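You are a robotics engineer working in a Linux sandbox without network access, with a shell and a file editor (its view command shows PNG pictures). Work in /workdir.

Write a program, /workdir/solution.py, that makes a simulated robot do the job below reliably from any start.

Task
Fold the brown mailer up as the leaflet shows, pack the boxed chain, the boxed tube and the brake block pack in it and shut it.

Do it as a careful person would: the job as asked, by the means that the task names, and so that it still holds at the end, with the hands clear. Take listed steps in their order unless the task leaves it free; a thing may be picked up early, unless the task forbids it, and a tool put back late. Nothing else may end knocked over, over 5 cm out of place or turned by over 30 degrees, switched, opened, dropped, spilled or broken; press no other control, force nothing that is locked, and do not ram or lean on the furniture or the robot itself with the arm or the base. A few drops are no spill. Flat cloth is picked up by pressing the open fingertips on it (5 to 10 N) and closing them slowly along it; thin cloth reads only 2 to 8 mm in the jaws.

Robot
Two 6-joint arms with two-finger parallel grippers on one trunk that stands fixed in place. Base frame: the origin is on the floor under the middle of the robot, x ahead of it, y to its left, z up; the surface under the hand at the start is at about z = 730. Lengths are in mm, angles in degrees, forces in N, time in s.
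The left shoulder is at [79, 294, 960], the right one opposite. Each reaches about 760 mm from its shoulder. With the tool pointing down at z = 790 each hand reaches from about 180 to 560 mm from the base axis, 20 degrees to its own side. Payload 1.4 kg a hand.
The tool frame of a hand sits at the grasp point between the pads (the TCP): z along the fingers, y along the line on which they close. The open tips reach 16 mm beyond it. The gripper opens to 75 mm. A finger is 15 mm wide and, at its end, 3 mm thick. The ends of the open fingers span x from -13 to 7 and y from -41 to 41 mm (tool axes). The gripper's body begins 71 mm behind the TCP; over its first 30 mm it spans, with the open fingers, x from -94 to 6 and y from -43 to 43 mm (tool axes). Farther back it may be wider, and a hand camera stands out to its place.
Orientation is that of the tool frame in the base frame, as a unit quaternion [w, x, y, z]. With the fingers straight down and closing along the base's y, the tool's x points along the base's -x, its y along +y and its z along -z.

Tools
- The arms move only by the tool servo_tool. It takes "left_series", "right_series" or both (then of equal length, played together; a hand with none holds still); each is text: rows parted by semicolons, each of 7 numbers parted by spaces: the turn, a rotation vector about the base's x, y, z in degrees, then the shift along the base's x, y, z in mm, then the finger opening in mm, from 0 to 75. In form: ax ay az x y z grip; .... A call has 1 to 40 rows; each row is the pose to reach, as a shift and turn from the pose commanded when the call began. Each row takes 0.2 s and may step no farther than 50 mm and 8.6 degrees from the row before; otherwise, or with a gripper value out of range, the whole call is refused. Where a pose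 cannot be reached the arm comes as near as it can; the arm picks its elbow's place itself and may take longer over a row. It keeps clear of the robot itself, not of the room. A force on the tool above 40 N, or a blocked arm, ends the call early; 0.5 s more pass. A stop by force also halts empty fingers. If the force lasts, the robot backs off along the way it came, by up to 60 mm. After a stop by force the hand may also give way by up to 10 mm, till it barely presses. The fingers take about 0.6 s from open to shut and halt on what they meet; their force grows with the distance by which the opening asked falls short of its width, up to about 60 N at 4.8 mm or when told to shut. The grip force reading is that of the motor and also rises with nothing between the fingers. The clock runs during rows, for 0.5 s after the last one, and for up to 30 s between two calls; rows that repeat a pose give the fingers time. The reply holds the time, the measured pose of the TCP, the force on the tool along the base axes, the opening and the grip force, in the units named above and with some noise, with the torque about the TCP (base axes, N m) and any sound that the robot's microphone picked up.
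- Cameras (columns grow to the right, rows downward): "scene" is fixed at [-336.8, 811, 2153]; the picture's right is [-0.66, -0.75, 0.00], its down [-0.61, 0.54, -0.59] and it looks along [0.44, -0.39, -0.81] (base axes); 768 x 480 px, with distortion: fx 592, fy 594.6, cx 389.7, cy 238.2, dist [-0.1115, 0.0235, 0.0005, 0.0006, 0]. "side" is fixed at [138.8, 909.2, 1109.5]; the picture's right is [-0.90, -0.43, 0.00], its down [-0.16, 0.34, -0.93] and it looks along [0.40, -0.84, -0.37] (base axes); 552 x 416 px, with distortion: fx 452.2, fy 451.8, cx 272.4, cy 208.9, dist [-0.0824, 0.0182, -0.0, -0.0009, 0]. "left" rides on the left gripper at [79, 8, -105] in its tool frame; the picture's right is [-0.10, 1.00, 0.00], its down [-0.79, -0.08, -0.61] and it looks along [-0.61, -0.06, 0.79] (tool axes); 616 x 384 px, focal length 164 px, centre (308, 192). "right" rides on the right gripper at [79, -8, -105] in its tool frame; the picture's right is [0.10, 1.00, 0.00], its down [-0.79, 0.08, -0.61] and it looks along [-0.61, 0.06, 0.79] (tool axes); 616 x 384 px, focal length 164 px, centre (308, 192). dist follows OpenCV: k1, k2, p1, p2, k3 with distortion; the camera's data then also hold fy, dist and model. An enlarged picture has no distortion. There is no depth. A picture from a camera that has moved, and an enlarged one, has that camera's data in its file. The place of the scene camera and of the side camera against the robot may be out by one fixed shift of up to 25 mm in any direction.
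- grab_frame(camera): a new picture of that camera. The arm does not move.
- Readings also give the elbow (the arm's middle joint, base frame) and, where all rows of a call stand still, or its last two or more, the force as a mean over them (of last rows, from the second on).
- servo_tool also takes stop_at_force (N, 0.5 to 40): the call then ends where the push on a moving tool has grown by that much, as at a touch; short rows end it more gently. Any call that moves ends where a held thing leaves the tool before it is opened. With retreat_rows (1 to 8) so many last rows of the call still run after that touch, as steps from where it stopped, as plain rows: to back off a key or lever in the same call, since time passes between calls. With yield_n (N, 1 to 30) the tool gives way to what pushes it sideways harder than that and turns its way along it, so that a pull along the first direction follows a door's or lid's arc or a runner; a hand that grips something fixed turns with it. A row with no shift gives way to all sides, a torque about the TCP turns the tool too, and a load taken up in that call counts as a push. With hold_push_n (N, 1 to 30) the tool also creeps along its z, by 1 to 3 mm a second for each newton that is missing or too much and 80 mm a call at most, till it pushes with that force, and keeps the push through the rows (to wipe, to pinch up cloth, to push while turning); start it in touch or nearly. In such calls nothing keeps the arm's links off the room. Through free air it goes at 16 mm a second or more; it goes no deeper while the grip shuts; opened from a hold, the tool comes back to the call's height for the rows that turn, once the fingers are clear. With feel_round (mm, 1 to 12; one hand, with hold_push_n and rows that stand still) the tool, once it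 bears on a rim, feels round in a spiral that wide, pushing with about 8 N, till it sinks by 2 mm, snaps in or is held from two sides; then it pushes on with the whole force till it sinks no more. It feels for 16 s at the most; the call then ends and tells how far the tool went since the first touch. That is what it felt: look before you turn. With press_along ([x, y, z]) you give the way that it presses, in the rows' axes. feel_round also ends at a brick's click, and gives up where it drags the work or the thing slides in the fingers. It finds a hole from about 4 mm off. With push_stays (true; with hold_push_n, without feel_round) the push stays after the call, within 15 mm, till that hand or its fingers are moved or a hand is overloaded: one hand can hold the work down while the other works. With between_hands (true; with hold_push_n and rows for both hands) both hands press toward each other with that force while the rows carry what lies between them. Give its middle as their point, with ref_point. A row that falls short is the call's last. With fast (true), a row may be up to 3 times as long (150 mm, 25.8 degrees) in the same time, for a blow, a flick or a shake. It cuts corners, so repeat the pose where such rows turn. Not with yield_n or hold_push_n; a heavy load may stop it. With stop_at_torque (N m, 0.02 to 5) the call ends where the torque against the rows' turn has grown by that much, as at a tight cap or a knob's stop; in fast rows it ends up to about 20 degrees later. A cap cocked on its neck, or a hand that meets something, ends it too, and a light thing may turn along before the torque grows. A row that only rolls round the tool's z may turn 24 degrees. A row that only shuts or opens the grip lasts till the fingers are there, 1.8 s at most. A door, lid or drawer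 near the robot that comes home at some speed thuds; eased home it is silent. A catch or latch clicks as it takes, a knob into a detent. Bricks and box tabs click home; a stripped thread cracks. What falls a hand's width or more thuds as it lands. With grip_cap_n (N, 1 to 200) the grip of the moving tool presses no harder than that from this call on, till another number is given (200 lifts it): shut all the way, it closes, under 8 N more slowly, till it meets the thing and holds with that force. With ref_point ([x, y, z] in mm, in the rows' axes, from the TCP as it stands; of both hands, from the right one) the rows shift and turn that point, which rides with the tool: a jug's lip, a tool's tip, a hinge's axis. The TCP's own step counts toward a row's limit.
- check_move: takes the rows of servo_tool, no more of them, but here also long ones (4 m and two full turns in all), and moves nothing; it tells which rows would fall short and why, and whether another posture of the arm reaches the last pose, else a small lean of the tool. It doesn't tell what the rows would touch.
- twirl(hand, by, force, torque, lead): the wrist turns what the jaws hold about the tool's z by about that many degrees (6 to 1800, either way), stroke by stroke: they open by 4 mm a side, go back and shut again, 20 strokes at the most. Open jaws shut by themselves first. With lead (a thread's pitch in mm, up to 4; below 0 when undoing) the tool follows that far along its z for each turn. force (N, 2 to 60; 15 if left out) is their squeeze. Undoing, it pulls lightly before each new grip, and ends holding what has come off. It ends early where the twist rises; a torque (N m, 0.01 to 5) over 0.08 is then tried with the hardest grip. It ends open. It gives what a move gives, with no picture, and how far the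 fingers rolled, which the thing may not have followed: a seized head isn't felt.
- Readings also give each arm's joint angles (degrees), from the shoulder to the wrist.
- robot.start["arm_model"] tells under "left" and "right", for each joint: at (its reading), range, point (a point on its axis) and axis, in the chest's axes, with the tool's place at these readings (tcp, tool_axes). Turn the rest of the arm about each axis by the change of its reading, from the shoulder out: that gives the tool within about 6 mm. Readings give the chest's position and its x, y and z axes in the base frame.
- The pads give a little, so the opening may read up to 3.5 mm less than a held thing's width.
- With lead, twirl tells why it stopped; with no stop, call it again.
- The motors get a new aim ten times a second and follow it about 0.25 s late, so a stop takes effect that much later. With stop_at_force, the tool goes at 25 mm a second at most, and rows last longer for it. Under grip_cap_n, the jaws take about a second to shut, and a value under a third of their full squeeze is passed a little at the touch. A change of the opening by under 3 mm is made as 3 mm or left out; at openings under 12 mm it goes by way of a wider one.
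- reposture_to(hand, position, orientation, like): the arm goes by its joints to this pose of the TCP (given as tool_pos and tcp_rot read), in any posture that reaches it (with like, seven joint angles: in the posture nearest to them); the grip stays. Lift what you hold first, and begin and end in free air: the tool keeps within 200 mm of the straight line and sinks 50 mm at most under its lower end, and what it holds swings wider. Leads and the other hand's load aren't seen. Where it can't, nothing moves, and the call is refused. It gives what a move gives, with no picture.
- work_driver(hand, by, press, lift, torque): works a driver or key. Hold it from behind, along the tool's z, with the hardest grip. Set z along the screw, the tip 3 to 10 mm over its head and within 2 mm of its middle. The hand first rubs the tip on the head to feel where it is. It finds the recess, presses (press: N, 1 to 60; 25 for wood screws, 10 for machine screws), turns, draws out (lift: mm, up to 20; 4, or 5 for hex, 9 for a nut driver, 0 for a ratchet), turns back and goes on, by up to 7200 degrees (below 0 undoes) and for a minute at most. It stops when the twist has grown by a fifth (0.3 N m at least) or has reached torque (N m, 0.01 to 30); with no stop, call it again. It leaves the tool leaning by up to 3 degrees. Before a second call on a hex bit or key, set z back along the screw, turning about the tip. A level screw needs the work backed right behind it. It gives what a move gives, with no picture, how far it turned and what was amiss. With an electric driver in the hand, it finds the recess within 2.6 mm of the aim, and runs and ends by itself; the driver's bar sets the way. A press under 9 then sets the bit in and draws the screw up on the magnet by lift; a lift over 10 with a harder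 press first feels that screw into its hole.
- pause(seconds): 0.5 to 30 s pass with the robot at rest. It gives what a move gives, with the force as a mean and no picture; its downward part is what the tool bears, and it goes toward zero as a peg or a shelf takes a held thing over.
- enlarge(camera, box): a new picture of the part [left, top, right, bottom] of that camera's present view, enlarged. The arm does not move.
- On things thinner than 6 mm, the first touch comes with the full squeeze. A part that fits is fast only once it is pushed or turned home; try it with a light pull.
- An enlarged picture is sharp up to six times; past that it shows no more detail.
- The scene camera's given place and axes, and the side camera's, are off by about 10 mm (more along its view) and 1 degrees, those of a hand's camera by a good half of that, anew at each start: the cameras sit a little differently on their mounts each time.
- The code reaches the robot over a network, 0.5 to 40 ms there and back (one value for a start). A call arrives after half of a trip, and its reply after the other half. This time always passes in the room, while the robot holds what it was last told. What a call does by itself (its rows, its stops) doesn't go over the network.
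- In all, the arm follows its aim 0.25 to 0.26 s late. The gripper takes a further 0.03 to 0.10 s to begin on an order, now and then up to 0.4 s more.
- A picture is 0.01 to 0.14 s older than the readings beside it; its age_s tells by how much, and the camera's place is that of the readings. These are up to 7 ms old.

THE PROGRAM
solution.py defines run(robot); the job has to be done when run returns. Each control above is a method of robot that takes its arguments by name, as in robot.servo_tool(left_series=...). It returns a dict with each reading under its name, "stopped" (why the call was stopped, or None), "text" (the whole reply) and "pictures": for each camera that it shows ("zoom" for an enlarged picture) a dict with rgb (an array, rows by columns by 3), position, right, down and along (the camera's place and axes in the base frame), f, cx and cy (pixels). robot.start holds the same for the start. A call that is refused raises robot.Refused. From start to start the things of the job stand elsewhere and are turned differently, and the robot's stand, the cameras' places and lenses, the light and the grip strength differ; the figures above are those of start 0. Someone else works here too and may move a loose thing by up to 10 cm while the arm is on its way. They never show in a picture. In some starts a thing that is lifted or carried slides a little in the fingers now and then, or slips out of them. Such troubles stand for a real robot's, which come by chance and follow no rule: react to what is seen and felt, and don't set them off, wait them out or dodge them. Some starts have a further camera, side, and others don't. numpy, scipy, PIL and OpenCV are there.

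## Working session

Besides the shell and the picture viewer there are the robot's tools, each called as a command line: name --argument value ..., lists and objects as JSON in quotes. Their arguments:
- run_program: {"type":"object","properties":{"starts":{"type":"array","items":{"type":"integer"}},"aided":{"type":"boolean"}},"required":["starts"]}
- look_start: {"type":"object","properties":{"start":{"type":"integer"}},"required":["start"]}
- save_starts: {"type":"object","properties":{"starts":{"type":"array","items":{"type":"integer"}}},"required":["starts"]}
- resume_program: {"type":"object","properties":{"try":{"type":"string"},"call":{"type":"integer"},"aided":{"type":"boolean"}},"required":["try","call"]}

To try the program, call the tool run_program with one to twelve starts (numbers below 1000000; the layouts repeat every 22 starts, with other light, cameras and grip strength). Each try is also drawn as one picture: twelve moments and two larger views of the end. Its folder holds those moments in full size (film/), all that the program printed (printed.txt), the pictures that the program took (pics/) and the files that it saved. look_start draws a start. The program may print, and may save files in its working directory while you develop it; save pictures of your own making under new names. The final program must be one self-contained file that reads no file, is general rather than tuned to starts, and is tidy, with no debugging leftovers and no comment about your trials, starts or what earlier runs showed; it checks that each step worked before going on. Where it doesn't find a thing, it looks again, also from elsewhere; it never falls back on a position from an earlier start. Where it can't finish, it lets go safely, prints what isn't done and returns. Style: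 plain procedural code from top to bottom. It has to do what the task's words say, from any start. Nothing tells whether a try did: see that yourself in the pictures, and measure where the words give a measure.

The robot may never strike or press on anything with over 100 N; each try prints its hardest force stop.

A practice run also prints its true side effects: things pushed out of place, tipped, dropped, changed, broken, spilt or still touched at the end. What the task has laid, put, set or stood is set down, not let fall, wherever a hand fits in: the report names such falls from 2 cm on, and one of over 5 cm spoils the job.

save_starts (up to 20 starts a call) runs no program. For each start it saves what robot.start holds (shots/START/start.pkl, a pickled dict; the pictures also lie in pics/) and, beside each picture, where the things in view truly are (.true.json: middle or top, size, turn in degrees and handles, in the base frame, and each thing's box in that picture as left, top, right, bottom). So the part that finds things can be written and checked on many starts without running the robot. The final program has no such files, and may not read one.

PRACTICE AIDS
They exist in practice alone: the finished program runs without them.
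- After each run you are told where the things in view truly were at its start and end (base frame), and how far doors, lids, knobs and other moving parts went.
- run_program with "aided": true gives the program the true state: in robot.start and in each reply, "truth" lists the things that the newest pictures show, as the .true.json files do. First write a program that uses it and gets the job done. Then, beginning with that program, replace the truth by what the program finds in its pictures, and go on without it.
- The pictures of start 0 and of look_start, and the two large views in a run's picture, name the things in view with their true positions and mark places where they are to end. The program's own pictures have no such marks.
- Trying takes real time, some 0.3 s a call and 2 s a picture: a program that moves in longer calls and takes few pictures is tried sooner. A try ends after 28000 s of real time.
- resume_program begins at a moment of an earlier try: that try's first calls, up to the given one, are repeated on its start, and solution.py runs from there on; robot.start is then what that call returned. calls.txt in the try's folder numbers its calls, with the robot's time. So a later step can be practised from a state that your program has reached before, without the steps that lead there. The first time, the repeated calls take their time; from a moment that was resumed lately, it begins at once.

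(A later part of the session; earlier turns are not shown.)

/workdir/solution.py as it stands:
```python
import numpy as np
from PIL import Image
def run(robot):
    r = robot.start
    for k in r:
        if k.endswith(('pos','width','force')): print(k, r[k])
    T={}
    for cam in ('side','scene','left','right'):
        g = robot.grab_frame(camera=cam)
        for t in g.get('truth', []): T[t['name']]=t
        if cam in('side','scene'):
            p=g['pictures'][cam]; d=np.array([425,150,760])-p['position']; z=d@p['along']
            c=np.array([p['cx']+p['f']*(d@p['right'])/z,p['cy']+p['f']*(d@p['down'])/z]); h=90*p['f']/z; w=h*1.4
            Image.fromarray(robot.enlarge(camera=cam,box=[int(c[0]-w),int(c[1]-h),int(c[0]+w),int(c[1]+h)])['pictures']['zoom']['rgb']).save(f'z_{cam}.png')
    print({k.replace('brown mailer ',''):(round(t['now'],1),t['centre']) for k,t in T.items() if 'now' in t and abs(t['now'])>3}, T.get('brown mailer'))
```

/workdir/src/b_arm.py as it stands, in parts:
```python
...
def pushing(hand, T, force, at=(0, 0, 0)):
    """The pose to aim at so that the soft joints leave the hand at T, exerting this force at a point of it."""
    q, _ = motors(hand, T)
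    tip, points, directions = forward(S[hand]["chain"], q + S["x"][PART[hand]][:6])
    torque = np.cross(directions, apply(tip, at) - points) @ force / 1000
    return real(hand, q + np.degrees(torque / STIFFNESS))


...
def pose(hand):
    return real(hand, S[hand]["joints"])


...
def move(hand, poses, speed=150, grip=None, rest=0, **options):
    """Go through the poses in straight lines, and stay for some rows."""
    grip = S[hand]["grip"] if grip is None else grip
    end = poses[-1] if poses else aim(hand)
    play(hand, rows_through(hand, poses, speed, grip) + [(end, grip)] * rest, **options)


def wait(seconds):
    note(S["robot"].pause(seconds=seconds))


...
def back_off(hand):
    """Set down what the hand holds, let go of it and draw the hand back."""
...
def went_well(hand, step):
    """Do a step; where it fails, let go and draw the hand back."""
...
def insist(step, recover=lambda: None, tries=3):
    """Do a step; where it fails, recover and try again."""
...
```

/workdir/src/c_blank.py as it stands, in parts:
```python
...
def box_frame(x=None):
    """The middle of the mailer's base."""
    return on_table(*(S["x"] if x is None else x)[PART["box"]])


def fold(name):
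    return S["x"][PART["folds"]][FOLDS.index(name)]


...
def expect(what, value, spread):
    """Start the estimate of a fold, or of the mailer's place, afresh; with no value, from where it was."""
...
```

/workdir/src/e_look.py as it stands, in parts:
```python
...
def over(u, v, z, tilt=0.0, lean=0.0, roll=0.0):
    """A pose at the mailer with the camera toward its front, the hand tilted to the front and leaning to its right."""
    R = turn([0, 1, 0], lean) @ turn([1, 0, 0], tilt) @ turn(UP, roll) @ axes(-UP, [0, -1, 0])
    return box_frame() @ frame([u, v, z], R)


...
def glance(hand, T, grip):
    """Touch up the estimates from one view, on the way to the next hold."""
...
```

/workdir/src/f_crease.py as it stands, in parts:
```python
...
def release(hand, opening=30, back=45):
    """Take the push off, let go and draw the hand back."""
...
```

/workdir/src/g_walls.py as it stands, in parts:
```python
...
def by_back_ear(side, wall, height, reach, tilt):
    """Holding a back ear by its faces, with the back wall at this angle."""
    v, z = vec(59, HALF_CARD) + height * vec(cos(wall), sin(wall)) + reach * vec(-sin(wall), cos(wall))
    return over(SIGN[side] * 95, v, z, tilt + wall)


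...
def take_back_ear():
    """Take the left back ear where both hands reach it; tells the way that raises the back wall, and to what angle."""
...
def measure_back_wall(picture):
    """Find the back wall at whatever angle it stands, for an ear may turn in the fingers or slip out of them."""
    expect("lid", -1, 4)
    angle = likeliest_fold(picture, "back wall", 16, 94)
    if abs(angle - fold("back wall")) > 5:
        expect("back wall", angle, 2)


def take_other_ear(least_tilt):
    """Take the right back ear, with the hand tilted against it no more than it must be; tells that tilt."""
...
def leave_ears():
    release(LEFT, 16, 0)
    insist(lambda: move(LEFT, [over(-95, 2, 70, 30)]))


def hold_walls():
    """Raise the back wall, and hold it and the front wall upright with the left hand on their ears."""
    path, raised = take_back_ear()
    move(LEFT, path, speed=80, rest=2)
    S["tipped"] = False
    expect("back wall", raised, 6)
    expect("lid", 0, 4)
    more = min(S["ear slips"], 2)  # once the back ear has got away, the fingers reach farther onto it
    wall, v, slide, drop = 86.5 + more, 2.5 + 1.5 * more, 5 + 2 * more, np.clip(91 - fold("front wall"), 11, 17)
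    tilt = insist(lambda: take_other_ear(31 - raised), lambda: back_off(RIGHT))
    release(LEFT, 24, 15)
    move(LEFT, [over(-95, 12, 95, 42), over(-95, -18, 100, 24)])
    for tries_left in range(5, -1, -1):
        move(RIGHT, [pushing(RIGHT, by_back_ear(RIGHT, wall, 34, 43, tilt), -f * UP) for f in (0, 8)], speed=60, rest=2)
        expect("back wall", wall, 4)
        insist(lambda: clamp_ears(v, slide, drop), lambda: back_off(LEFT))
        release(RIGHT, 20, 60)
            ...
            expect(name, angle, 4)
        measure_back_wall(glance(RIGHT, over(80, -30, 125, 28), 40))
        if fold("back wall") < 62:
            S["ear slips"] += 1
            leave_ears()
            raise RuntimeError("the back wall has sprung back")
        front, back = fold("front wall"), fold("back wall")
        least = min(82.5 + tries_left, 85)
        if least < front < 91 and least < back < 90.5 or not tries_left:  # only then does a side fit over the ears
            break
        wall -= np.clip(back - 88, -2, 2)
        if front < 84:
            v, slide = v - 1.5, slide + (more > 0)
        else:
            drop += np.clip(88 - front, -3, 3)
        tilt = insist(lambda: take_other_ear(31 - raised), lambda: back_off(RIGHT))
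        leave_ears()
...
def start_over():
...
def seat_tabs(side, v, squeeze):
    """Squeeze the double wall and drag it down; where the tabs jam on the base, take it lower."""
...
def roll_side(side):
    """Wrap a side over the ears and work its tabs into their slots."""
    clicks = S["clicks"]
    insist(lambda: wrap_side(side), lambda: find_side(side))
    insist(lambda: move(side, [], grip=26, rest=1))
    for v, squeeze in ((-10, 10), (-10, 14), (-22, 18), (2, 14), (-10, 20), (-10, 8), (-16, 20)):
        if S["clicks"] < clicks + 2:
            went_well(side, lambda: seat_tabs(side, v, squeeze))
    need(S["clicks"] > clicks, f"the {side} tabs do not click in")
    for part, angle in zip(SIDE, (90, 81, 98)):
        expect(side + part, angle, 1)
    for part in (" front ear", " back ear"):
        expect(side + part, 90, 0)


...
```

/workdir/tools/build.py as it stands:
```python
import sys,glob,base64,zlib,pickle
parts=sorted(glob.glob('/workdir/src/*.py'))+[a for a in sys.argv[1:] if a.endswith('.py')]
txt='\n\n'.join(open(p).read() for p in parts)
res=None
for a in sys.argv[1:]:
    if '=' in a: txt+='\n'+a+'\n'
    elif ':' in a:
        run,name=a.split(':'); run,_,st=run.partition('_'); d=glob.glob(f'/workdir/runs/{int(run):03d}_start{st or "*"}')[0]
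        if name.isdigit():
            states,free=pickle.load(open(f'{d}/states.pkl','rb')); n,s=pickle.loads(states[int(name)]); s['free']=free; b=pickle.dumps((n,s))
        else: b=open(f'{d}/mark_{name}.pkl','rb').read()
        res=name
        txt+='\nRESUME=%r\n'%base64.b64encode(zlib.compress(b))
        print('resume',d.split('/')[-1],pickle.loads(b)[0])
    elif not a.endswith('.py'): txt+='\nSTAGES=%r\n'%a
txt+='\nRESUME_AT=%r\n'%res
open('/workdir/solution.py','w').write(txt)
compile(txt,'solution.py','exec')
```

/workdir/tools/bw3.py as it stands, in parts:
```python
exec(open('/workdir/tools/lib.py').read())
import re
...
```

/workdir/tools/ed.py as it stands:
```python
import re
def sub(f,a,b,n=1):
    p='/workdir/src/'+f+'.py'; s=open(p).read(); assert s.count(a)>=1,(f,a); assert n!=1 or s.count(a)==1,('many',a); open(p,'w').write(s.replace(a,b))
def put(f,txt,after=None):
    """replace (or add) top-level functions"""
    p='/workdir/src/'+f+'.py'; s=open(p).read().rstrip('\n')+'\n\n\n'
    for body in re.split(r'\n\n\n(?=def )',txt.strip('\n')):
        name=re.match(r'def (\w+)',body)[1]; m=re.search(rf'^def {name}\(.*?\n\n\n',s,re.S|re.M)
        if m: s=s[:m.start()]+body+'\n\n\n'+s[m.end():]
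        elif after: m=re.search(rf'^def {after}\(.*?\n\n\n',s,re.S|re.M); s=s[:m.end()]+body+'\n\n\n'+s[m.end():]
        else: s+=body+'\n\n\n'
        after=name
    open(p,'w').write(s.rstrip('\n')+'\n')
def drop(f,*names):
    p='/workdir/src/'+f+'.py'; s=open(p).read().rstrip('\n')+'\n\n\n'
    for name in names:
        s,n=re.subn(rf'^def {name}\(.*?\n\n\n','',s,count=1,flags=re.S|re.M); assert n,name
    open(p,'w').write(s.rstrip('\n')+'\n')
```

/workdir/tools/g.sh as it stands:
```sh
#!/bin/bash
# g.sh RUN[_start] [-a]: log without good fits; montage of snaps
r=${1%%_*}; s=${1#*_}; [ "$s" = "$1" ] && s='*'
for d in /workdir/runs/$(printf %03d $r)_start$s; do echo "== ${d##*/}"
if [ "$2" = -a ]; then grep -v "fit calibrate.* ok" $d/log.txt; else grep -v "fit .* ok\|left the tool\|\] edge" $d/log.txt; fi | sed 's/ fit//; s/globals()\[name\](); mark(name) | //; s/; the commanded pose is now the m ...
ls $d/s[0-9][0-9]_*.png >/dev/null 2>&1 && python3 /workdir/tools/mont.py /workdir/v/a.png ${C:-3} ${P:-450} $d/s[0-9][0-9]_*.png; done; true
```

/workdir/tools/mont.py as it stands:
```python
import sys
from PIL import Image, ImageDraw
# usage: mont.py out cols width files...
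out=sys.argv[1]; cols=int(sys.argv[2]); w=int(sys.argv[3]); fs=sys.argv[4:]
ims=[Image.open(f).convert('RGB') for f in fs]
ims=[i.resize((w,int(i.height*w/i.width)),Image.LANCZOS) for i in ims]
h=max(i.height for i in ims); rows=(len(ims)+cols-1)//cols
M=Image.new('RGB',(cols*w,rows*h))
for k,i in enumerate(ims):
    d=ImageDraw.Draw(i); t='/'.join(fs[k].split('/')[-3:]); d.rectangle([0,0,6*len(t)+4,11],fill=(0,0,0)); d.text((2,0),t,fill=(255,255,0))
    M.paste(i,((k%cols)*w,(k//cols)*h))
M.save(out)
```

```bash
cd /workdir; python3 tools/build.py pack 125_173:join_walls
```

```text
resume 125_start173 307
```

resume_program --try "125_start173" --call 307 --aided true

```text
start 173: the program ran to its end; ended at 758 s after 79 calls; force stops 0; side effects: none; picture: runs/127_start173/film.png
truly, at the start (base frame, mm): brown mailer middle [419.0, 173.0, 731.0], turned 159.0 degrees; boxed chain middle [324.0, -197.0, 749.0], turned 80.0 degrees; brown mailer inside top [418.0, 169.0, 733.0], turned 159.0 degrees; boxed tube middle [244.0, -182.0, 755.0], turned 77.0 degrees; brake block pack middle [399.0, -212.0, 748.0], turned 79.0 degrees; brown mailer right back ear middle [275.0, 134.0, 731.0], turned to 0.0 degrees (shut 90.0, open 0.0); brown mailer back wall middle [387.0, 89.0, 731.0], turned to -0.0 degrees (shut 90.0, open 0.0); brown mailer right outer wall middle [299.0, 220.0, 731.0], turned to -0.0 degrees (shut 90.0, open 0.0); brown mailer right lid wing middle [253.0, 46.0, 731.0], turned to 0.0 degrees (shut 90.0, open 0.0); brown mailer right wall top middle [267.0, 232.0, 731.0], turned to 0.0 degrees (shut 90.0, open 0.0); brown mailer tuck flap middle [325.0, -71.0, 731.0], turned to -0.0 degrees (shut 90.0, open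 0.0); bicycle spares board middle [322.0, -197.0, 734.0], turned 79.0 degrees; brown mailer lid middle [355.0, 7.0, 731.0], turned to -0.0 degrees (shut 90.0, open 0.0); brown mailer right inner wall middle [236.0, 244.0, 731.0], turned to 0.0 degrees (shut 90.0, open 0.0); brown mailer right front ear middle [338.0, 299.0, 731.0], turned to -0.0 degrees (shut 90.0, open 0.0); brown mailer front wall middle [452.0, 256.0, 731.0], turned to 0.0 degrees (shut 90.0, open 0.0)
truly, at the end (base frame, mm): brown mailer middle [414.0, 113.0, 731.0], turned -73.0 degrees; boxed chain middle [417.0, 116.0, 743.0], turned 18.0 degrees; brown mailer inside top [418.0, 115.0, 733.0], turned -73.0 degrees; boxed tube middle [430.0, 61.0, 749.0], turned 18.0 degrees; brake block pack middle [402.0, 172.0, 742.0], turned 18.0 degrees; brown mailer left lid wing middle [439.0, 236.0, 851.0], turned to 1.3 degrees (shut 90.0, open 0.0); brown mailer left wall top middle [386.0, 204.0, 793.0], turned to 81.3 degrees (shut 90.0, open 0.0); brown mailer left outer wall middle [385.0, 207.0, 762.0], turned to 89.6 degrees (shut 90.0, open 0.0); brown mailer left front ear middle [354.0, 194.0, 761.0], turned to 89.5 degrees (shut 90.0, open 0.0); brown mailer left inner wall middle [387.0, 201.0, 764.0], turned to 97.9 degrees (shut 90.0, open 0.0); brown mailer left back ear middle [417.0, 214.0, 761.0], turned to 89.5 degrees (shut 90.0, open 0.0); bicycle spares board middle [322.0, -197.0, 734.0], turned 79.0 degrees; brown mailer tuck flap middle [473.0, 132.0, 934.0], turned to 0.1 degrees (shut 90.0, open 0.0); brown mailer lid middle [472.0, 131.0, 850.0], turned to 0.2 degrees (shut 90.0, open 0.0); brown mailer front wall middle [357.0, 96.0, 762.0], turned to 89.1 degrees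 (shut 90.0, open 0.0); brown mailer back wall middle [471.0, 131.0, 762.0], turned to 89.1 degrees (shut 90.0, open 0.0)
truly, parts that move: brown mailer right back ear turns from 90 (shut) to 0 (open) degrees: 0 at the start, 0 to 153.3 on the way, 89.5 at the end; brown mailer back wall turns from 90 (shut) to 0 (open) degrees: -0 at the start, -0.1 to 89.1 on the way, 89.1 at the end; brown mailer right outer wall turns from 90 (shut) to 0 (open) degrees: -0 at the start, -0 to 90.4 on the way, 89.6 at the end; brown mailer right lid wing turns from 90 (shut) to 0 (open) degrees: 0 at the start, 0 to 1.3 on the way, 1.2 at the end; brown mailer right wall top turns from 90 (shut) to 0 (open) degrees: 0 at the start, 0 to 99.2 on the way, 81.3 at the end; brown mailer tuck flap turns from 90 (shut) to 0 (open) degrees: -0 at the start, -0 to 0.1 on the way, 0.1 at the end; brown mailer lid turns from 90 (shut) to 0 (open) degrees: -0 at the start, -0 to 0.5 on the way, 0.2 at the end; brown mailer right inner wall turns from 90 (shut) to 0 (open) degrees: 0 at the start, 0 to 103.8 on the way, 98 at the end
```

```bash
cd /workdir && tools/g.sh 127; cat > exp/inj3.py <<'E'
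def inj_clamp(v, slide, drop, inner=clamp_ears):
    log('clamp', v, slide, drop)
    return inner(v + OFF, slide, drop)
clamp_ears = inj_clamp
E
python3 tools/build.py stand_walls,join_walls exp/inj3.py OFF=-5.5 125_169:to_work_place
```

```text
== 127_start173
[310 644s] spot chain at322,-189,739 err-2,8,0,1
[312 646s] spot chain at321,-188,739 err-3,9,0,2
[314 648s] spot tube at240,-173,739 err-4,9,0,2
[316 650s] spot tube at240,-173,739 err-4,9,0,2
[318 652s] spot pack at394,-200,739 err-5,12,0,2
[320 653s] spot pack at396,-200,739 err-3,12,0,2
[322 656s] spot chain at322,-187,739 err-2,10,0,1
[337 678s] spot chain in-4,4 err-8,12,0,1 true-4,4
[339 683s] spot tube at242,-173,739 err-2,8,0,1
[354 705s] spot chain in-4,4 err-7,13,0,1 true-4,4
[354 705s] spot tube in56,6 err-1,14,0,1 true55,1
[356 709s] spot pack at398,-201,739 err-1,11,0,1
[368 728s] spot chain in-4,4 err-9,13,0,1 true-4,4
[368 728s] spot tube in56,5 err-2,13,0,1 true55,1
[368 728s] spot pack at425,-65,730 err-4,12,0,1
[370 732s] spot pack at425,-64,730 err-4,13,0,2
[385 753s] spot chain in-1,5 err-7,13,0,2 true-2,4
[385 753s] spot tube in56,6 err-1,14,0,0 true54,0
[385 753s] spot pack in-61,11 err-5,15,0,-1 true-60,6
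[386 758s] MARK pack real 1136 M414,113,-73 BW=89 FW=89 LBE=90 LFE=90 LIW=98 LOW=90 LWT=81
[386 758s] real time 1136
resume 125_start169 259
```

resume_program --try "125_start169" --call 259 --aided true

```text
start 169: the program ran to its end; ended at 706 s after 73 calls; force stops 0; side effects: spares mailer left front ear is still touched; spares mailer right inner is still touched; spares mailer front is still touched; picture: runs/128_start169/film.png
truly, at the start (base frame, mm): brown mailer middle [417.0, 172.0, 731.0], turned -120.0 degrees; boxed chain middle [375.0, -252.0, 749.0], turned -27.0 degrees; brown mailer inside top [420.0, 170.0, 733.0], turned -120.0 degrees; boxed tube middle [414.0, -180.0, 755.0], turned -30.0 degrees; brake block pack middle [338.0, -319.0, 748.0], turned -28.0 degrees; brown mailer right front ear middle [280.0, 112.0, 731.0], turned to -0.0 degrees (shut 90.0, open 0.0); brown mailer right wall top middle [335.0, 31.0, 731.0], turned to 0.0 degrees (shut 90.0, open 0.0); brown mailer right inner wall middle [318.0, 3.0, 731.0], turned to 0.0 degrees (shut 90.0, open 0.0); brown mailer right outer wall middle [352.0, 61.0, 731.0], turned to -0.0 degrees (shut 90.0, open 0.0); brown mailer front wall middle [339.0, 217.0, 731.0], turned to 0.0 degrees (shut 90.0, open 0.0); brown mailer right back ear middle [432.0, 23.0, 731.0], turned to 0.0 degrees (shut 90.0, open 0.0); bicycle spares board middle [376.0, -250.0, 734.0], turned -28.0 degrees; brown mailer back wall middle [494.0, 128.0, 731.0], turned to -0.0 degrees (shut 90.0, open 0.0); brown mailer right lid wing middle [516.0, -12.0, 731.0], turned to 0.0 degrees (shut 90.0, open 0.0); brown mailer left front ear middle [401.0, 321.0, 731.0],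 turned to -0.0 degrees (shut 90.0, open 0.0); brown mailer left outer wall middle [481.0, 284.0, 731.0], turned to -0.0 degrees (shut 90.0, open 0.0)
truly, at the end (base frame, mm): brown mailer middle [419.0, 144.0, 732.0], turned -60.0 degrees; boxed chain middle [375.0, -252.0, 749.0], turned -27.0 degrees; brown mailer inside top [422.0, 146.0, 733.0], turned -60.0 degrees; boxed tube middle [414.0, -180.0, 755.0], turned -30.0 degrees; brake block pack middle [338.0, -319.0, 748.0], turned -28.0 degrees; brown mailer right front ear middle [438.0, 45.0, 762.0], turned to 89.8 degrees (shut 90.0, open 0.0); brown mailer right outer wall middle [469.0, 59.0, 762.0], turned to 90.0 degrees (shut 90.0, open 0.0); brown mailer right inner wall middle [462.0, 71.0, 766.0], turned to 99.5 degrees (shut 90.0, open 0.0); brown mailer left front ear middle [341.0, 208.0, 762.0], turned to 90.4 degrees (shut 90.0, open 0.0); brown mailer left outer wall middle [355.0, 252.0, 747.0], turned to 30.3 degrees (shut 90.0, open 0.0); brown mailer right wall top middle [467.0, 62.0, 794.0], turned to 67.6 degrees (shut 90.0, open 0.0); brown mailer left back ear middle [403.0, 244.0, 764.0], turned to 92.4 degrees (shut 90.0, open 0.0); brown mailer right back ear middle [499.0, 81.0, 764.0], turned to 89.6 degrees (shut 90.0, open 0.0); brown mailer left wall top middle [341.0, 277.0, 764.0], turned to 0.8 degrees (shut 90.0, open 0.0); brown mailer left inner wall middle [326.0, 301.0, 782.0], turned to 0.9 degrees (shut 90.0, open 0.0); brown mailer front wall middle [367.0, 114.0, 762.0], turned to 87.6 degrees (shut 90.0, open 0.0)
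truly, parts that move: brown mailer right front ear turns from 90 (shut) to 0 (open) degrees: -0 at the start, -0.1 to 150.6 on the way, 89.8 at the end; brown mailer right wall top turns from 90 (shut) to 0 (open) degrees: 0 at the start, 0 to 99.4 on the way, 67.6 at the end; brown mailer right inner wall turns from 90 (shut) to 0 (open) degrees: 0 at the start, 0 to 113.3 on the way, 99.5 at the end; brown mailer right outer wall turns from 90 (shut) to 0 (open) degrees: -0 at the start, -0 to 90.4 on the way, 90 at the end; brown mailer front wall turns from 90 (shut) to 0 (open) degrees: 0 at the start, 0 to 127.4 on the way, 87.6 at the end; brown mailer right back ear turns from 90 (shut) to 0 (open) degrees: 0 at the start, 0 to 155.4 on the way, 89.6 at the end; brown mailer back wall turns from 90 (shut) to 0 (open) degrees: -0 at the start, -0.1 to 86.8 on the way, 86.8 at the end; brown mailer right lid wing turns from 90 (shut) to 0 (open) degrees: 0 at the start, 0 to 1.3 on the way, 1.2 at the end
```

```bash
cd /workdir && tools/g.sh 128 -a
```

```text
== 128_start169
[266 597s] glance r ok 95/119:0.31 err7,-14,-3 FW=76 BW=70 LFE=89 LBE=93 LOW=32 LIW=2 RFE=89 RBE=93 ROW=30 RWT=-3 RIW=9 RLW=2
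[274 609s] clamp 2.5 5 14.722536782989607
[276 610s] glance l ok 87/111:0.30 err6,-12,-2 BW=87 LID=-1 !RIW9/1
[287 625s] glance r ok 82/113:0.24 err6,-11,-2 FW=88
[287 625s] MARK stand_walls real 949 M419,145,-59 BW=87 FW=88 LBE=92 LFE=91 LOW=30 RBE=88 RFE=88
[332 706s] FAIL roll_side(RIGHT) | need(S["clicks"] > clicks, f"the {side} tabs do not click in") | raise RuntimeError(what) | RuntimeError: the right tabs do not click i
[332 706s] real time 1167
```

```bash
cd /workdir && sed -n '/^\[274/,$p' runs/128_start169/trace.txt | cut -c1-150; ls runs/128_start169/film
```

```text
[274 609s] stand_walls>hold_walls r @97,9,29 z0,44 F-1,-1,8 w2.1 g52 M419,145,-59 RBE=88 RFE=88
[274 609s] clamp 2.5 5 14.722536782989607
[275 610s] clamp_ears>glance l @-95,-18,102 z0,25 F-2,-1,0 w27.9 g0
[276 610s] fit glance l ok 87/111:0.30 err6,-12,-2 BW=87 LID=-1 !RIW9/1
[277 612s] clamp_ears>place l @-97,-6,22 z0,44 F0,0,4 w27.9 g0
[278 613s] clamp_ears>place l @-94,-3,22 z0,44 F-4,0,3 w27.9 g0
[279 616s] inj_clamp>clamp_ears l @-94,-3,21 z0,44 F1,1,0 w2.3 g12 LFE=90
[280 619s] inj_clamp>clamp_ears l @-94,0,8 z0,44 F0,-5,18 w2.6 g10 LBE=92 LFE=92
[281 620s] inj_clamp>clamp_ears l @-94,0,8 z0,44 F1,-4,20 w2.0 g52 LFE=91
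[282 620s] hold_walls>release r @99,13,30 z-1,45 F-1,3,6 w2.1 g52
[283 621s] hold_walls>release r @99,13,31 z-1,45 F0,-1,2 w20.2 g0
[284 622s] hold_walls>release r @99,-26,73 z-1,45 F-2,6,-2 w20.2 g0 FW=88
[285 623s] stand_walls>hold_walls l @-93,0,9 z1,44 F-1,-1,14 w2.0 g52
[286 625s] hold_walls>glance r @81,-29,127 z0,29 F1,-2,1 w40.0 g0 BW=87
[287 625s] fit glance r ok 82/113:0.24 err6,-11,-2 FW=88
[287 625s] MARK stand_walls real 949 M419,145,-59 BW=87 FW=88 LBE=92 LFE=91 LOW=30 RBE=88 RFE=88
[288 628s] roll_side>wrap_side r @226,-24,51 z0,18 F0,3,1 w0.0 g40
[289 632s] roll_side>wrap_side r @112,-19,99 z0,28 F3,-5,3 w52.8 g0 M419,146,-59 LFE=92 RFE=90 RIW=11 ROW=90 RWT=16
[290 636s] roll_side>wrap_side r @76,-20,38 z0,29 F1,0,5 w46.5 g1 RBE=90 RIW=25 RWT=99
[291 641s] roll_side>wrap_side r @92,-19,20 z-1,29 F3,-8,16 w14.0 g22 M419,146,-58 RIW=101 RWT=71
[292 642s] roll_side>wrap_side r @95,-18,20 z0,29 F1,1,16 w8.6 g37 M420,147,-58 FW=87 RIW=110 RWT=70
[293 644s] join_walls>roll_side r @93,-20,13 z0,28 F-1,0,3 w25.7 g0 RIW=97 RWT=71
[294 646s] seat_tabs>place r @92,-8,36 z-1,28 F-2,2,0 w25.7 g0 RBE=89 RIW=87 ROW=88 RWT=68
[295 646s] seat_tabs>place r @92,-9,36 z-1,28 F-2,6,1 w25.7 g1 LFE=91
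[296 648s] roll_side>seat_tabs r @97,-10,36 z0,28 F-2,7,-1 w9.2 g16 M420,146,-59 RBE=90 RIW=111 ROW=90 RWT=69
[297 650s] roll_side>seat_tabs r @95,-8,23 z0,29 F1,-5,16 w9.4 g12
[298 653s] roll_side>seat_tabs r @94,-9,17 z0,29 F3,-10,3 w26.1 g0 RIW=98 RWT=70
[299 654s] seat_tabs>place r @94,-9,32 z0,28 F-2,0,-4 w26.3 g0 RBE=89 RIW=93 ROW=89 RWT=68
[300 655s] seat_tabs>place r @93,-10,37 z-1,28 F-2,9,-3 w26.3 g0 RIW=89
[301 657s] roll_side>seat_tabs r @96,-10,37 z0,28 F-2,9,-1 w9.5 g9 M419,146,-59 RBE=90 RIW=110 ROW=90
[302 659s] roll_side>seat_tabs r @97,-11,31 z1,28 F1,-10,29 w8.7 g31 M420,146,-59 RIW=111 RWT=69
[303 660s] roll_side>seat_tabs r @95,-12,16 z0,28 F-1,0,3 w25.7 g0 FW=88 RIW=100
[304 661s] seat_tabs>place r @93,-18,36 z0,29 F-1,1,-3 w25.7 g0 M419,145,-59 RBE=89 RIW=91 ROW=89 RWT=67
[305 662s] seat_tabs>place r @93,-22,36 z0,28 F0,0,-1 w25.7 g0 M418,144,-60 LFE=90 RIW=90
[306 664s] roll_side>seat_tabs r @97,-23,35 z0,28 F0,1,-1 w8.8 g29 M418,143,-60 RBE=90 RIW=112 ROW=90 RWT=68
[307 666s] roll_side>seat_tabs r @96,-22,29 z0,28 F2,-9,29 w8.7 g29 M419,145,-59 FW=87
[308 668s] roll_side>seat_tabs r @94,-22,17 z0,28 F0,-1,4 w25.7 g0 FW=88 RIW=98 RWT=69
[309 670s] seat_tabs>place r @92,3,38 z0,28 F2,-10,2 w25.7 g0 LFE=91 RBE=89 RIW=87 ROW=88 RWT=65
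[310 671s] seat_tabs>place r @94,2,36 z0,28 F-4,5,1 w25.7 g0 RIW=92 ROW=89
[311 672s] roll_side>seat_tabs r @96,2,35 z0,28 F-2,7,1 w11.4 g7 RBE=90 RIW=110 ROW=90
[312 673s] roll_side>seat_tabs r @96,2,34 z0,28 F-3,7,0 w25.9 g0 RBE=89 RIW=98 ROW=89 RWT=64
[313 674s] seat_tabs>place r @93,1,23 z0,28 F1,0,4 w25.9 g0 RIW=97 RWT=66
[314 676s] seat_tabs>place r @94,3,21 z0,28 F0,-4,2 w25.9 g0 RIW=98
[315 677s] roll_side>seat_tabs r @97,4,20 z0,28 F-1,2,2 w9.1 g11 RBE=90 RIW=112 ROW=90 RWT=68
[316 679s] roll_side>seat_tabs r @96,5,11 z0,29 F4,-11,15 w9.4 g12 RIW=111 RWT=69
[317 682s] roll_side>seat_tabs r @96,3,5 z0,28 F2,-6,7 w26.0 g0 RIW=104 RWT=68
[318 683s] seat_tabs>place r @95,-9,35 z-1,28 F-4,9,-3 w26.1 g1 M419,144,-60 LFE=90 RBE=89 RIW=94 ROW=89 RWT=67
[319 684s] seat_tabs>place r @92,-9,37 z0,28 F2,-5,-1 w26.1 g0 RIW=87 ROW=88 RWT=66
[320 686s] roll_side>seat_tabs r @96,-9,37 z1,28 F1,-2,0 w9.0 g26 RBE=90 RIW=112 ROW=90 RWT=67
[321 688s] roll_side>seat_tabs r @97,-11,31 z0,28 F1,-9,28 w8.8 g25 RIW=111 RWT=69
[322 690s] roll_side>seat_tabs r @94,-11,17 z0,28 F0,0,3 w25.7 g1 RIW=98
[323 691s] seat_tabs>place r @93,-9,33 z0,28 F0,-2,-3 w25.9 g0 RBE=89 RIW=92 ROW=89 RWT=67
[324 692s] seat_tabs>place r @94,-10,36 z0,28 F-3,7,-4 w25.9 g1 RIW=91 RWT=66
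[325 694s] roll_side>seat_tabs r @96,-10,36 z0,28 F-1,2,-1 w10.7 g6 RBE=90 RIW=110 ROW=90 RWT=67
[326 696s] roll_side>seat_tabs r @97,-11,29 z0,28 F3,-14,25 w9.0 g22 M419,144,-59 RWT=70
[327 698s] roll_side>seat_tabs r @96,-12,16 z0,28 F0,0,3 w25.9 g0 RBE=89 RIW=102 ROW=89 RWT=67
[328 699s] seat_tabs>place r @94,-13,34 z0,29 F0,1,-2 w25.9 g0 RIW=92 RWT=66
[329 700s] seat_tabs>place r @93,-16,36 z0,28 F-1,1,-3 w26.0 g0 M419,144,-60 RIW=91
[330 702s] roll_side>seat_tabs r @96,-17,36 z1,28 F1,-1,1 w8.7 g31 M418,143,-60 RBE=90 RIW=113 ROW=90 RWT=67
[331 704s] roll_side>seat_tabs r @97,-18,29 z0,28 F4,-15,29 w8.6 g31 M419,144,-60
[332 706s] roll_side>seat_tabs r @94,-16,16 z0,28 F0,-2,3 w25.7 g0 RIW=100 RWT=68
[332 706s] FAIL globals()[name](); mark(name) | roll_side(RIGHT) | need(S["clicks"] > clicks, f"the {side} tabs do not click in") | raise RuntimeError
[332 706s] real time 1167
00_0s.png
01_22s.png
02_55s.png
03_79s.png
04_104s.png
05_143s.png
06_213s.png
07_282s.png
08_354s.png
09_443s.png
10_599s.png
11_706s.png
```

View /workdir/runs/128_start169/film.png

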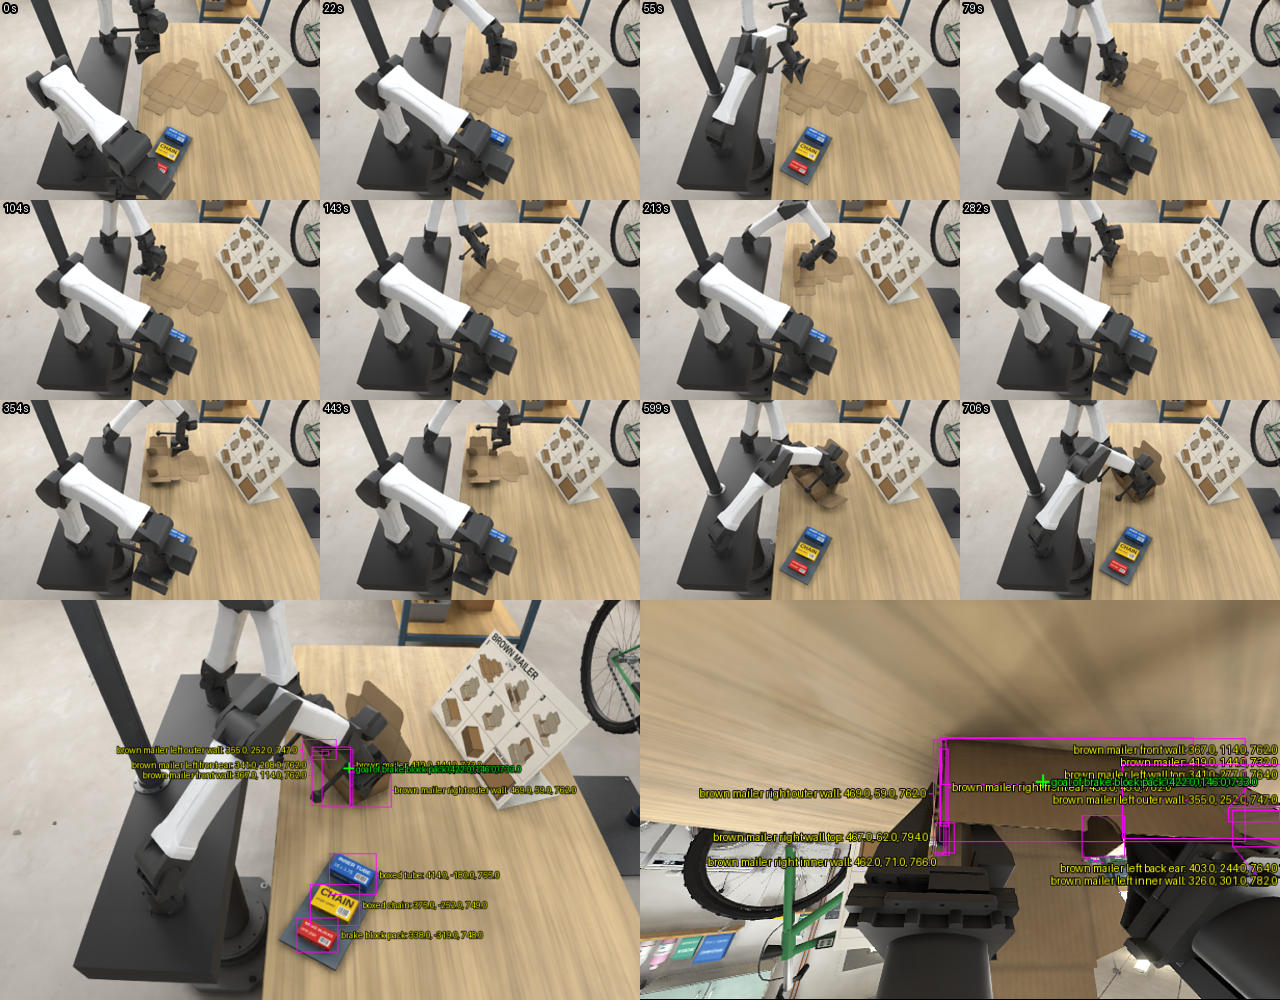

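```bash
cd /workdir && cat > exp/win.py <<'E'
def window():
    S['ear slips'] = 0
    todo = list(CASES)
    while todo:
        path, raised = take_back_ear()
        move(LEFT, path, speed=80, rest=2)
        S["tipped"] = False
        expect("back wall", raised, 6); expect("lid", 0, 4)
        drop = np.clip(91 - fold("front wall"), 11, 17)
        tilt = take_other_ear(31 - raised)
        release(LEFT, 24, 15)
        move(LEFT, [over(-95, 12, 95, 42), over(-95, -18, 100, 24)])
        while todo:
            v, slide = todo.pop(0); wall = 86.5
            move(RIGHT, [pushing(RIGHT, by_back_ear(RIGHT, wall, 34, 43, tilt), -f * UP) for f in (0, 8)], speed=60, rest=2)
            expect("back wall", wall, 4)
            insist(lambda: clamp_ears(v, slide, drop), lambda: back_off(LEFT)); pre = fold('front wall'), fold('back wall'); at = (inv(box_frame()) @ pose(L))[:3, 3]
            release(RIGHT, 20, 60)
            move(LEFT, [pushing(LEFT, pose(LEFT), -8 * UP)], rest=1); wait(8)
            for name, angle in (("back wall", 88), ("front wall", 86), ("lid", -1), ("left outer wall", None)):
                expect(name, angle, 4)
            measure_back_wall(glance(RIGHT, over(80, -30, 125, 28), 40))
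            log('CASE', v, slide, 'at', I_(at), 'pre', I_(pre), 'F', round(fold('front wall'), 1), 'B', round(fold('back wall'), 1), 'true', *[DEV['truth'][k]['now'] for k in ('front wall', 'back wall')])
            if fold("back wall") < 62:
                leave_ears(); start_over(); break
            tilt = take_other_ear(31 - raised)
            leave_ears()
            expect("front wall", 79, 4)
E
python3 tools/build.py window exp/win.py 'CASES=[(2.5,5),(2.5,8),(1,8),(5,5),(5,8),(3.5,8),(7,5),(7,8),(0,10),(2.5,11),(-2,8),(-3,10),(-4.5,8),(-1.5,5)]' 125_169:to_work_place
```

```text
resume 125_start169 259
```

resume_program --try "125_start169" --call 259 --aided true

```text
start 169: the program ran to its end; ended at 1209 s after 388 calls; force stops 0; side effects: spares mailer right back ear is still touched; picture: runs/129_start169/film.png
truly, at the start (base frame, mm): brown mailer middle [417.0, 172.0, 731.0], turned -120.0 degrees; boxed chain middle [375.0, -252.0, 749.0], turned -27.0 degrees; brown mailer inside top [420.0, 170.0, 733.0], turned -120.0 degrees; boxed tube middle [414.0, -180.0, 755.0], turned -30.0 degrees; brake block pack middle [338.0, -319.0, 748.0], turned -28.0 degrees; brown mailer right front ear middle [280.0, 112.0, 731.0], turned to -0.0 degrees (shut 90.0, open 0.0); brown mailer right wall top middle [335.0, 31.0, 731.0], turned to 0.0 degrees (shut 90.0, open 0.0); brown mailer right inner wall middle [318.0, 3.0, 731.0], turned to 0.0 degrees (shut 90.0, open 0.0); brown mailer right outer wall middle [352.0, 61.0, 731.0], turned to -0.0 degrees (shut 90.0, open 0.0); brown mailer front wall middle [339.0, 217.0, 731.0], turned to 0.0 degrees (shut 90.0, open 0.0); brown mailer right back ear middle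 [432.0, 23.0, 731.0], turned to 0.0 degrees (shut 90.0, open 0.0); bicycle spares board middle [376.0, -250.0, 734.0], turned -28.0 degrees; brown mailer back wall middle [494.0, 128.0, 731.0], turned to -0.0 degrees (shut 90.0, open 0.0); brown mailer right lid wing middle [516.0, -12.0, 731.0], turned to 0.0 degrees (shut 90.0, open 0.0); brown mailer left front ear middle [401.0, 321.0, 731.0], turned to -0.0 degrees (shut 90.0, open 0.0); brown mailer left outer wall middle [481.0, 284.0, 731.0], turned to -0.0 degrees (shut 90.0, open 0.0)
truly, at the end (base frame, mm): brown mailer middle [422.0, 144.0, 732.0], turned -59.0 degrees; boxed chain middle [375.0, -252.0, 749.0], turned -27.0 degrees; brown mailer inside top [425.0, 146.0, 734.0], turned -59.0 degrees; boxed tube middle [414.0, -180.0, 755.0], turned -30.0 degrees; brake block pack middle [338.0, -319.0, 748.0], turned -28.0 degrees; brown mailer right back ear middle [500.0, 80.0, 763.0], turned to 90.5 degrees (shut 90.0, open 0.0); brown mailer right outer wall middle [487.0, 37.0, 748.0], turned to 29.5 degrees (shut 90.0, open 0.0); brown mailer right front ear middle [436.0, 41.0, 767.0], turned to 89.9 degrees (shut 90.0, open 0.0); brown mailer left front ear middle [337.0, 204.0, 767.0], turned to 88.9 degrees (shut 90.0, open 0.0); brown mailer right wall top middle [502.0, 11.0, 764.0], turned to 0.7 degrees (shut 90.0, open 0.0); brown mailer left back ear middle [402.0, 242.0, 763.0], turned to 91.3 degrees (shut 90.0, open 0.0); brown mailer left outer wall middle [357.0, 251.0, 746.0], turned to 26.6 degrees (shut 90.0, open 0.0); brown mailer left lid wing middle [418.0, 269.0, 853.0], turned to 1.1 degrees (shut 90.0, open 0.0); brown mailer left wall top middle [341.0, 277.0, 761.0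], turned to 0.7 degrees (shut 90.0, open 0.0); brown mailer right inner wall middle [516.0, -13.0, 781.0], turned to 0.8 degrees (shut 90.0, open 0.0); brown mailer right lid wing middle [531.0, 82.0, 853.0], turned to 1.0 degrees (shut 90.0, open 0.0)
truly, parts that move: brown mailer right front ear turns from 90 (shut) to 0 (open) degrees: -0 at the start, -0 to 90.5 on the way, 89.9 at the end; brown mailer right wall top turns from 90 (shut) to 0 (open) degrees: 0 at the start, 0 to 0.9 on the way, 0.7 at the end; brown mailer right inner wall turns from 90 (shut) to 0 (open) degrees: 0 at the start, 0 to 1 on the way, 0.8 at the end; brown mailer right outer wall turns from 90 (shut) to 0 (open) degrees: -0 at the start, -0 to 30 on the way, 29.5 at the end; brown mailer front wall turns from 90 (shut) to 0 (open) degrees: 0 at the start, 0 to 90.4 on the way, 86 at the end; brown mailer right back ear turns from 90 (shut) to 0 (open) degrees: 0 at the start, 0 to 92.9 on the way, 90.5 at the end; brown mailer back wall turns from 90 (shut) to 0 (open) degrees: -0 at the start, -0 to 91.8 on the way, 88.5 at the end; brown mailer right lid wing turns from 90 (shut) to 0 (open) degrees: 0 at the start, 0 to 1.2 on the way, 1 at the end
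```

```bash
cd /workdir && tools/g.sh 129;  python3 tools/build.py window exp/win.py 'CASES=[(2.5,5),(2.5,8),(1,8),(5,5),(5,8),(3.5,8),(7,5),(7,8),(0,10),(2.5,11),(-2,8),(-3,10),(-4.5,8),(-1.5,5)]' 125_173:to_work_place
```

```text
== 129_start169
[288 635s] CASE 2.5 5 at -95,5,7 pre 76,87 F 78.9 B 88.2 true 78.4 88.5
[312 672s] CASE 2.5 8 at -96,9,8 pre 76,85 F 87.5 B 90.2 true 87.1 90.0
[336 710s] CASE 1 8 at -96,5,7 pre 76,85 F 83.5 B 88.0 true 82.8 88.6
[360 748s] CASE 5 5 at -95,6,8 pre 76,86 F 77.2 B 92.2 true 76.6 91.8
[384 786s] CASE 5 8 at -96,9,8 pre 76,85 F 76.7 B 88.0 true 76.3 87.9
[408 824s] CASE 3.5 8 at -96,7,6 pre 76,85 F 89.4 B 87.5 true 89.1 87.5
[432 862s] CASE 7 5 at -95,10,8 pre 76,85 F 77.1 B 89.8 true 76.5 89.8
[456 900s] CASE 7 8 at -95,12,9 pre 76,85 F 76.5 B 90.0 true 75.8 90.2
[480 938s] CASE 0 10 at -95,7,7 pre 76,86 F 90.2 B 88.9 true 90.2 88.3
[504 976s] CASE 2.5 11 at -95,10,7 pre 76,86 F 90.6 B 87.3 true 90.4 87.0
[528 1014s] CASE -2 8 at -90,0,7 pre 76,85 F 85.5 B 85.7 true 84.9 85.9
[552 1052s] CASE -3 10 at -94,-2,6 pre 76,85 F 88.2 B 87.6 true 87.5 87.5
[576 1090s] CASE -4.5 8 at -96,-5,5 pre 76,85 F 87.8 B 44.0 true 87.3 45.3
[638 1199s] CASE -1.5 5 at -92,0,8 pre 76,86 F 86.7 B 88.2 true 86.1 88.5
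[647 1209s] MARK window real 1388 M422,144,-59,t1 LBE=91 LFE=89 LOW=27 RBE=90 RFE=90 ROW=30
[647 1209s] real time 1388
resume 125_start173 242
```

resume_program --try "125_start173" --call 242 --aided true

```text
start 173: the program ran to its end; ended at 1140 s after 388 calls; force stops 0; side effects: spares mailer right front ear is still touched; spares mailer right back ear is still touched; picture: runs/130_start173/film.png
truly, at the start (base frame, mm): brown mailer middle [419.0, 173.0, 731.0], turned 159.0 degrees; boxed chain middle [324.0, -197.0, 749.0], turned 80.0 degrees; brown mailer inside top [418.0, 169.0, 733.0], turned 159.0 degrees; boxed tube middle [244.0, -182.0, 755.0], turned 77.0 degrees; brake block pack middle [399.0, -212.0, 748.0], turned 79.0 degrees; brown mailer right back ear middle [275.0, 134.0, 731.0], turned to 0.0 degrees (shut 90.0, open 0.0); brown mailer back wall middle [387.0, 89.0, 731.0], turned to -0.0 degrees (shut 90.0, open 0.0); brown mailer right outer wall middle [299.0, 220.0, 731.0], turned to -0.0 degrees (shut 90.0, open 0.0); brown mailer right lid wing middle [253.0, 46.0, 731.0], turned to 0.0 degrees (shut 90.0, open 0.0); brown mailer right wall top middle [267.0, 232.0, 731.0], turned to 0.0 degrees (shut 90.0, open 0.0); brown mailer tuck flap middle [325.0, -71.0, 731.0], turned to -0.0 degrees (shut 90.0, open 0.0); bicycle spares board middle [322.0, -197.0, 734.0], turned 79.0 degrees; brown mailer lid middle [355.0, 7.0, 731.0], turned to -0.0 degrees (shut 90.0, open 0.0); brown mailer right inner wall middle [236.0, 244.0, 731.0], turned to 0.0 degrees (shut 90.0, open 0.0); brown mailer right front ear middle [338.0, 299.0, 731.0], turned to -0.0 degrees (shut 90.0, open 0.0);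 brown mailer front wall middle [452.0, 256.0, 731.0], turned to 0.0 degrees (shut 90.0, open 0.0)
truly, at the end (base frame, mm): brown mailer middle [450.0, 122.0, 732.0], turned -68.0 degrees; boxed chain middle [324.0, -197.0, 749.0], turned 80.0 degrees; brown mailer inside top [454.0, 123.0, 733.0], turned -68.0 degrees; boxed tube middle [244.0, -182.0, 755.0], turned 77.0 degrees; brake block pack middle [399.0, -212.0, 748.0], turned 79.0 degrees; brown mailer right back ear middle [516.0, 46.0, 761.0], turned to 90.6 degrees (shut 90.0, open 0.0); brown mailer right front ear middle [453.0, 21.0, 762.0], turned to 90.8 degrees (shut 90.0, open 0.0); brown mailer right outer wall middle [497.0, 6.0, 747.0], turned to 30.1 degrees (shut 90.0, open 0.0); brown mailer left front ear middle [382.0, 198.0, 762.0], turned to 87.7 degrees (shut 90.0, open 0.0); brown mailer right wall top middle [508.0, -21.0, 764.0], turned to 0.7 degrees (shut 90.0, open 0.0); brown mailer left back ear middle [444.0, 223.0, 761.0], turned to 86.7 degrees (shut 90.0, open 0.0); brown mailer left outer wall middle [403.0, 239.0, 745.0], turned to 25.6 degrees (shut 90.0, open 0.0); brown mailer left lid wing middle [463.0, 245.0, 851.0], turned to 1.2 degrees (shut 90.0, open 0.0); brown mailer left wall top middle [391.0, 267.0, 760.0], turned to 0.8 degrees (shut 90.0, open 0.0); brown mailer right inner wall middle [518.0, -48.0, 782.0], turned to 0.8 degrees (shut 90.0, open 0.0); brown mailer right lid wing middle [545.0, 42.0, 852.0], turned to 1.1 degrees (shut 90.0, open 0.0)
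truly, parts that move: brown mailer right back ear turns from 90 (shut) to 0 (open) degrees: 0 at the start, 0 to 153.3 on the way, 90.6 at the end; brown mailer back wall turns from 90 (shut) to 0 (open) degrees: -0 at the start, -0.1 to 90.1 on the way, 90.1 at the end; brown mailer right outer wall turns from 90 (shut) to 0 (open) degrees: -0 at the start, -0 to 62.8 on the way, 30.1 at the end; brown mailer right lid wing turns from 90 (shut) to 0 (open) degrees: 0 at the start, 0 to 1.3 on the way, 1.1 at the end; brown mailer right wall top turns from 90 (shut) to 0 (open) degrees: 0 at the start, 0 to 1.8 on the way, 0.7 at the end; brown mailer tuck flap turns from 90 (shut) to 0 (open) degrees: -0 at the start, -0 to 0.1 on the way, 0 at the end; brown mailer lid turns from 90 (shut) to 0 (open) degrees: -0 at the start, -0 to 0.5 on the way, 0.1 at the end; brown mailer right inner wall turns from 90 (shut) to 0 (open) degrees: 0 at the start, 0 to 1.5 on the way, 0.8 at the end
```

```bash
cd /workdir && tools/g.sh 130
```

```text
== 130_start173
[271 576s] CASE 2.5 5 at -95,5,8 pre 79,86 F 89.3 B 87.5 true 88.8 87.8
[295 613s] CASE 2.5 8 at -96,7,7 pre 80,85 F 89.2 B 87.0 true 88.8 87.2
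[319 648s] CASE 1 8 at -96,9,8 pre 80,86 F 87.2 B 89.5 true 86.5 90.0
[343 685s] CASE 5 5 at -96,7,7 pre 79,85 F 88.8 B 88.3 true 88.7 88.3
[367 722s] CASE 5 8 at -96,10,7 pre 91,86 F 92.8 B 88.1 true 92.3 88.4
[391 760s] CASE 3.5 8 at -96,9,7 pre 80,86 F 89.5 B 87.5 true 89.0 87.1
[415 797s] CASE 7 5 at -96,11,8 pre 79,85 F 81.6 B 88.7 true 80.8 89.7
[439 834s] CASE 7 8 at -96,12,6 pre 80,86 F 87.4 B 89.5 true 86.9 89.3
[463 872s] CASE 0 10 at -96,4,6 pre 79,85 F 91.1 B 87.0 true 90.6 87.1
[487 909s] CASE 2.5 11 at -96,9,6 pre 80,85 F 91.0 B 87.2 true 90.4 87.1
[511 947s] CASE -2 8 at -97,-3,4 pre 79,85 F 89.6 B 86.3 true 89.1 86.6
[535 985s] CASE -3 10 at -92,2,6 pre 80,85 F 89.4 B 44.0 true 88.6 44.0
[597 1092s] CASE -4.5 8 at -98,0,6 pre 79,86 F 88.3 B 87.3 true 87.5 88.0
[621 1129s] CASE -1.5 5 at -96,0,7 pre 80,86 F 87.9 B 90.4 true 87.5 90.1
[630 1140s] MARK window real 2211 M450,122,-68 LBE=87 LFE=88 LOW=26 RBE=91 RFE=91 ROW=30
[630 1140s] real time 2211
```

```bash
cd /workdir && cat > /tmp/e.py <<'E'
import sys; sys.path.insert(0,'/workdir/tools')
from ed import *
f='g_walls'
sub(f,'86.5 + more, 2.5 + 1.5 * more, 5 + 2 * more,','86.5 + more, 1.5 + 2 * more, 8.5 + more,')
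sub(f,'if least < front < 91 and least < back < 90.5 or not tries_left:  # only then does a side fit over the ears','if least < front < 91.3 and least < back < 90.5 or not tries_left:  # only then does a side fit over the ears')
sub(f,'''    for v, squeeze in ((-10, 10), (-10, 14), (-22, 18), (2, 14), (-10, 20), (-10, 8), (-16, 20)):
        if S["clicks"] < clicks + 2:
            went_well(side, lambda: seat_tabs(side, v, squeeze))
''','''    for i, (v, squeeze) in enumerate(((-10, 10), (-10, 14), (-22, 18), (2, 14), (-10, 20), (-10, 8), (-16, 20))):
        if S["clicks"] >= clicks + 2:
            break
        if side == RIGHT and i == 3:  # an ear that has crept out of the left fingers needs them open to come down
            release(LEFT, 12, 0)
        went_well(side, lambda: seat_tabs(side, v, squeeze))
''')
E
python3 /tmp/e.py; python3 tools/build.py join_walls 128_169:stand_walls
```

```text
resume 128_start169 287
```

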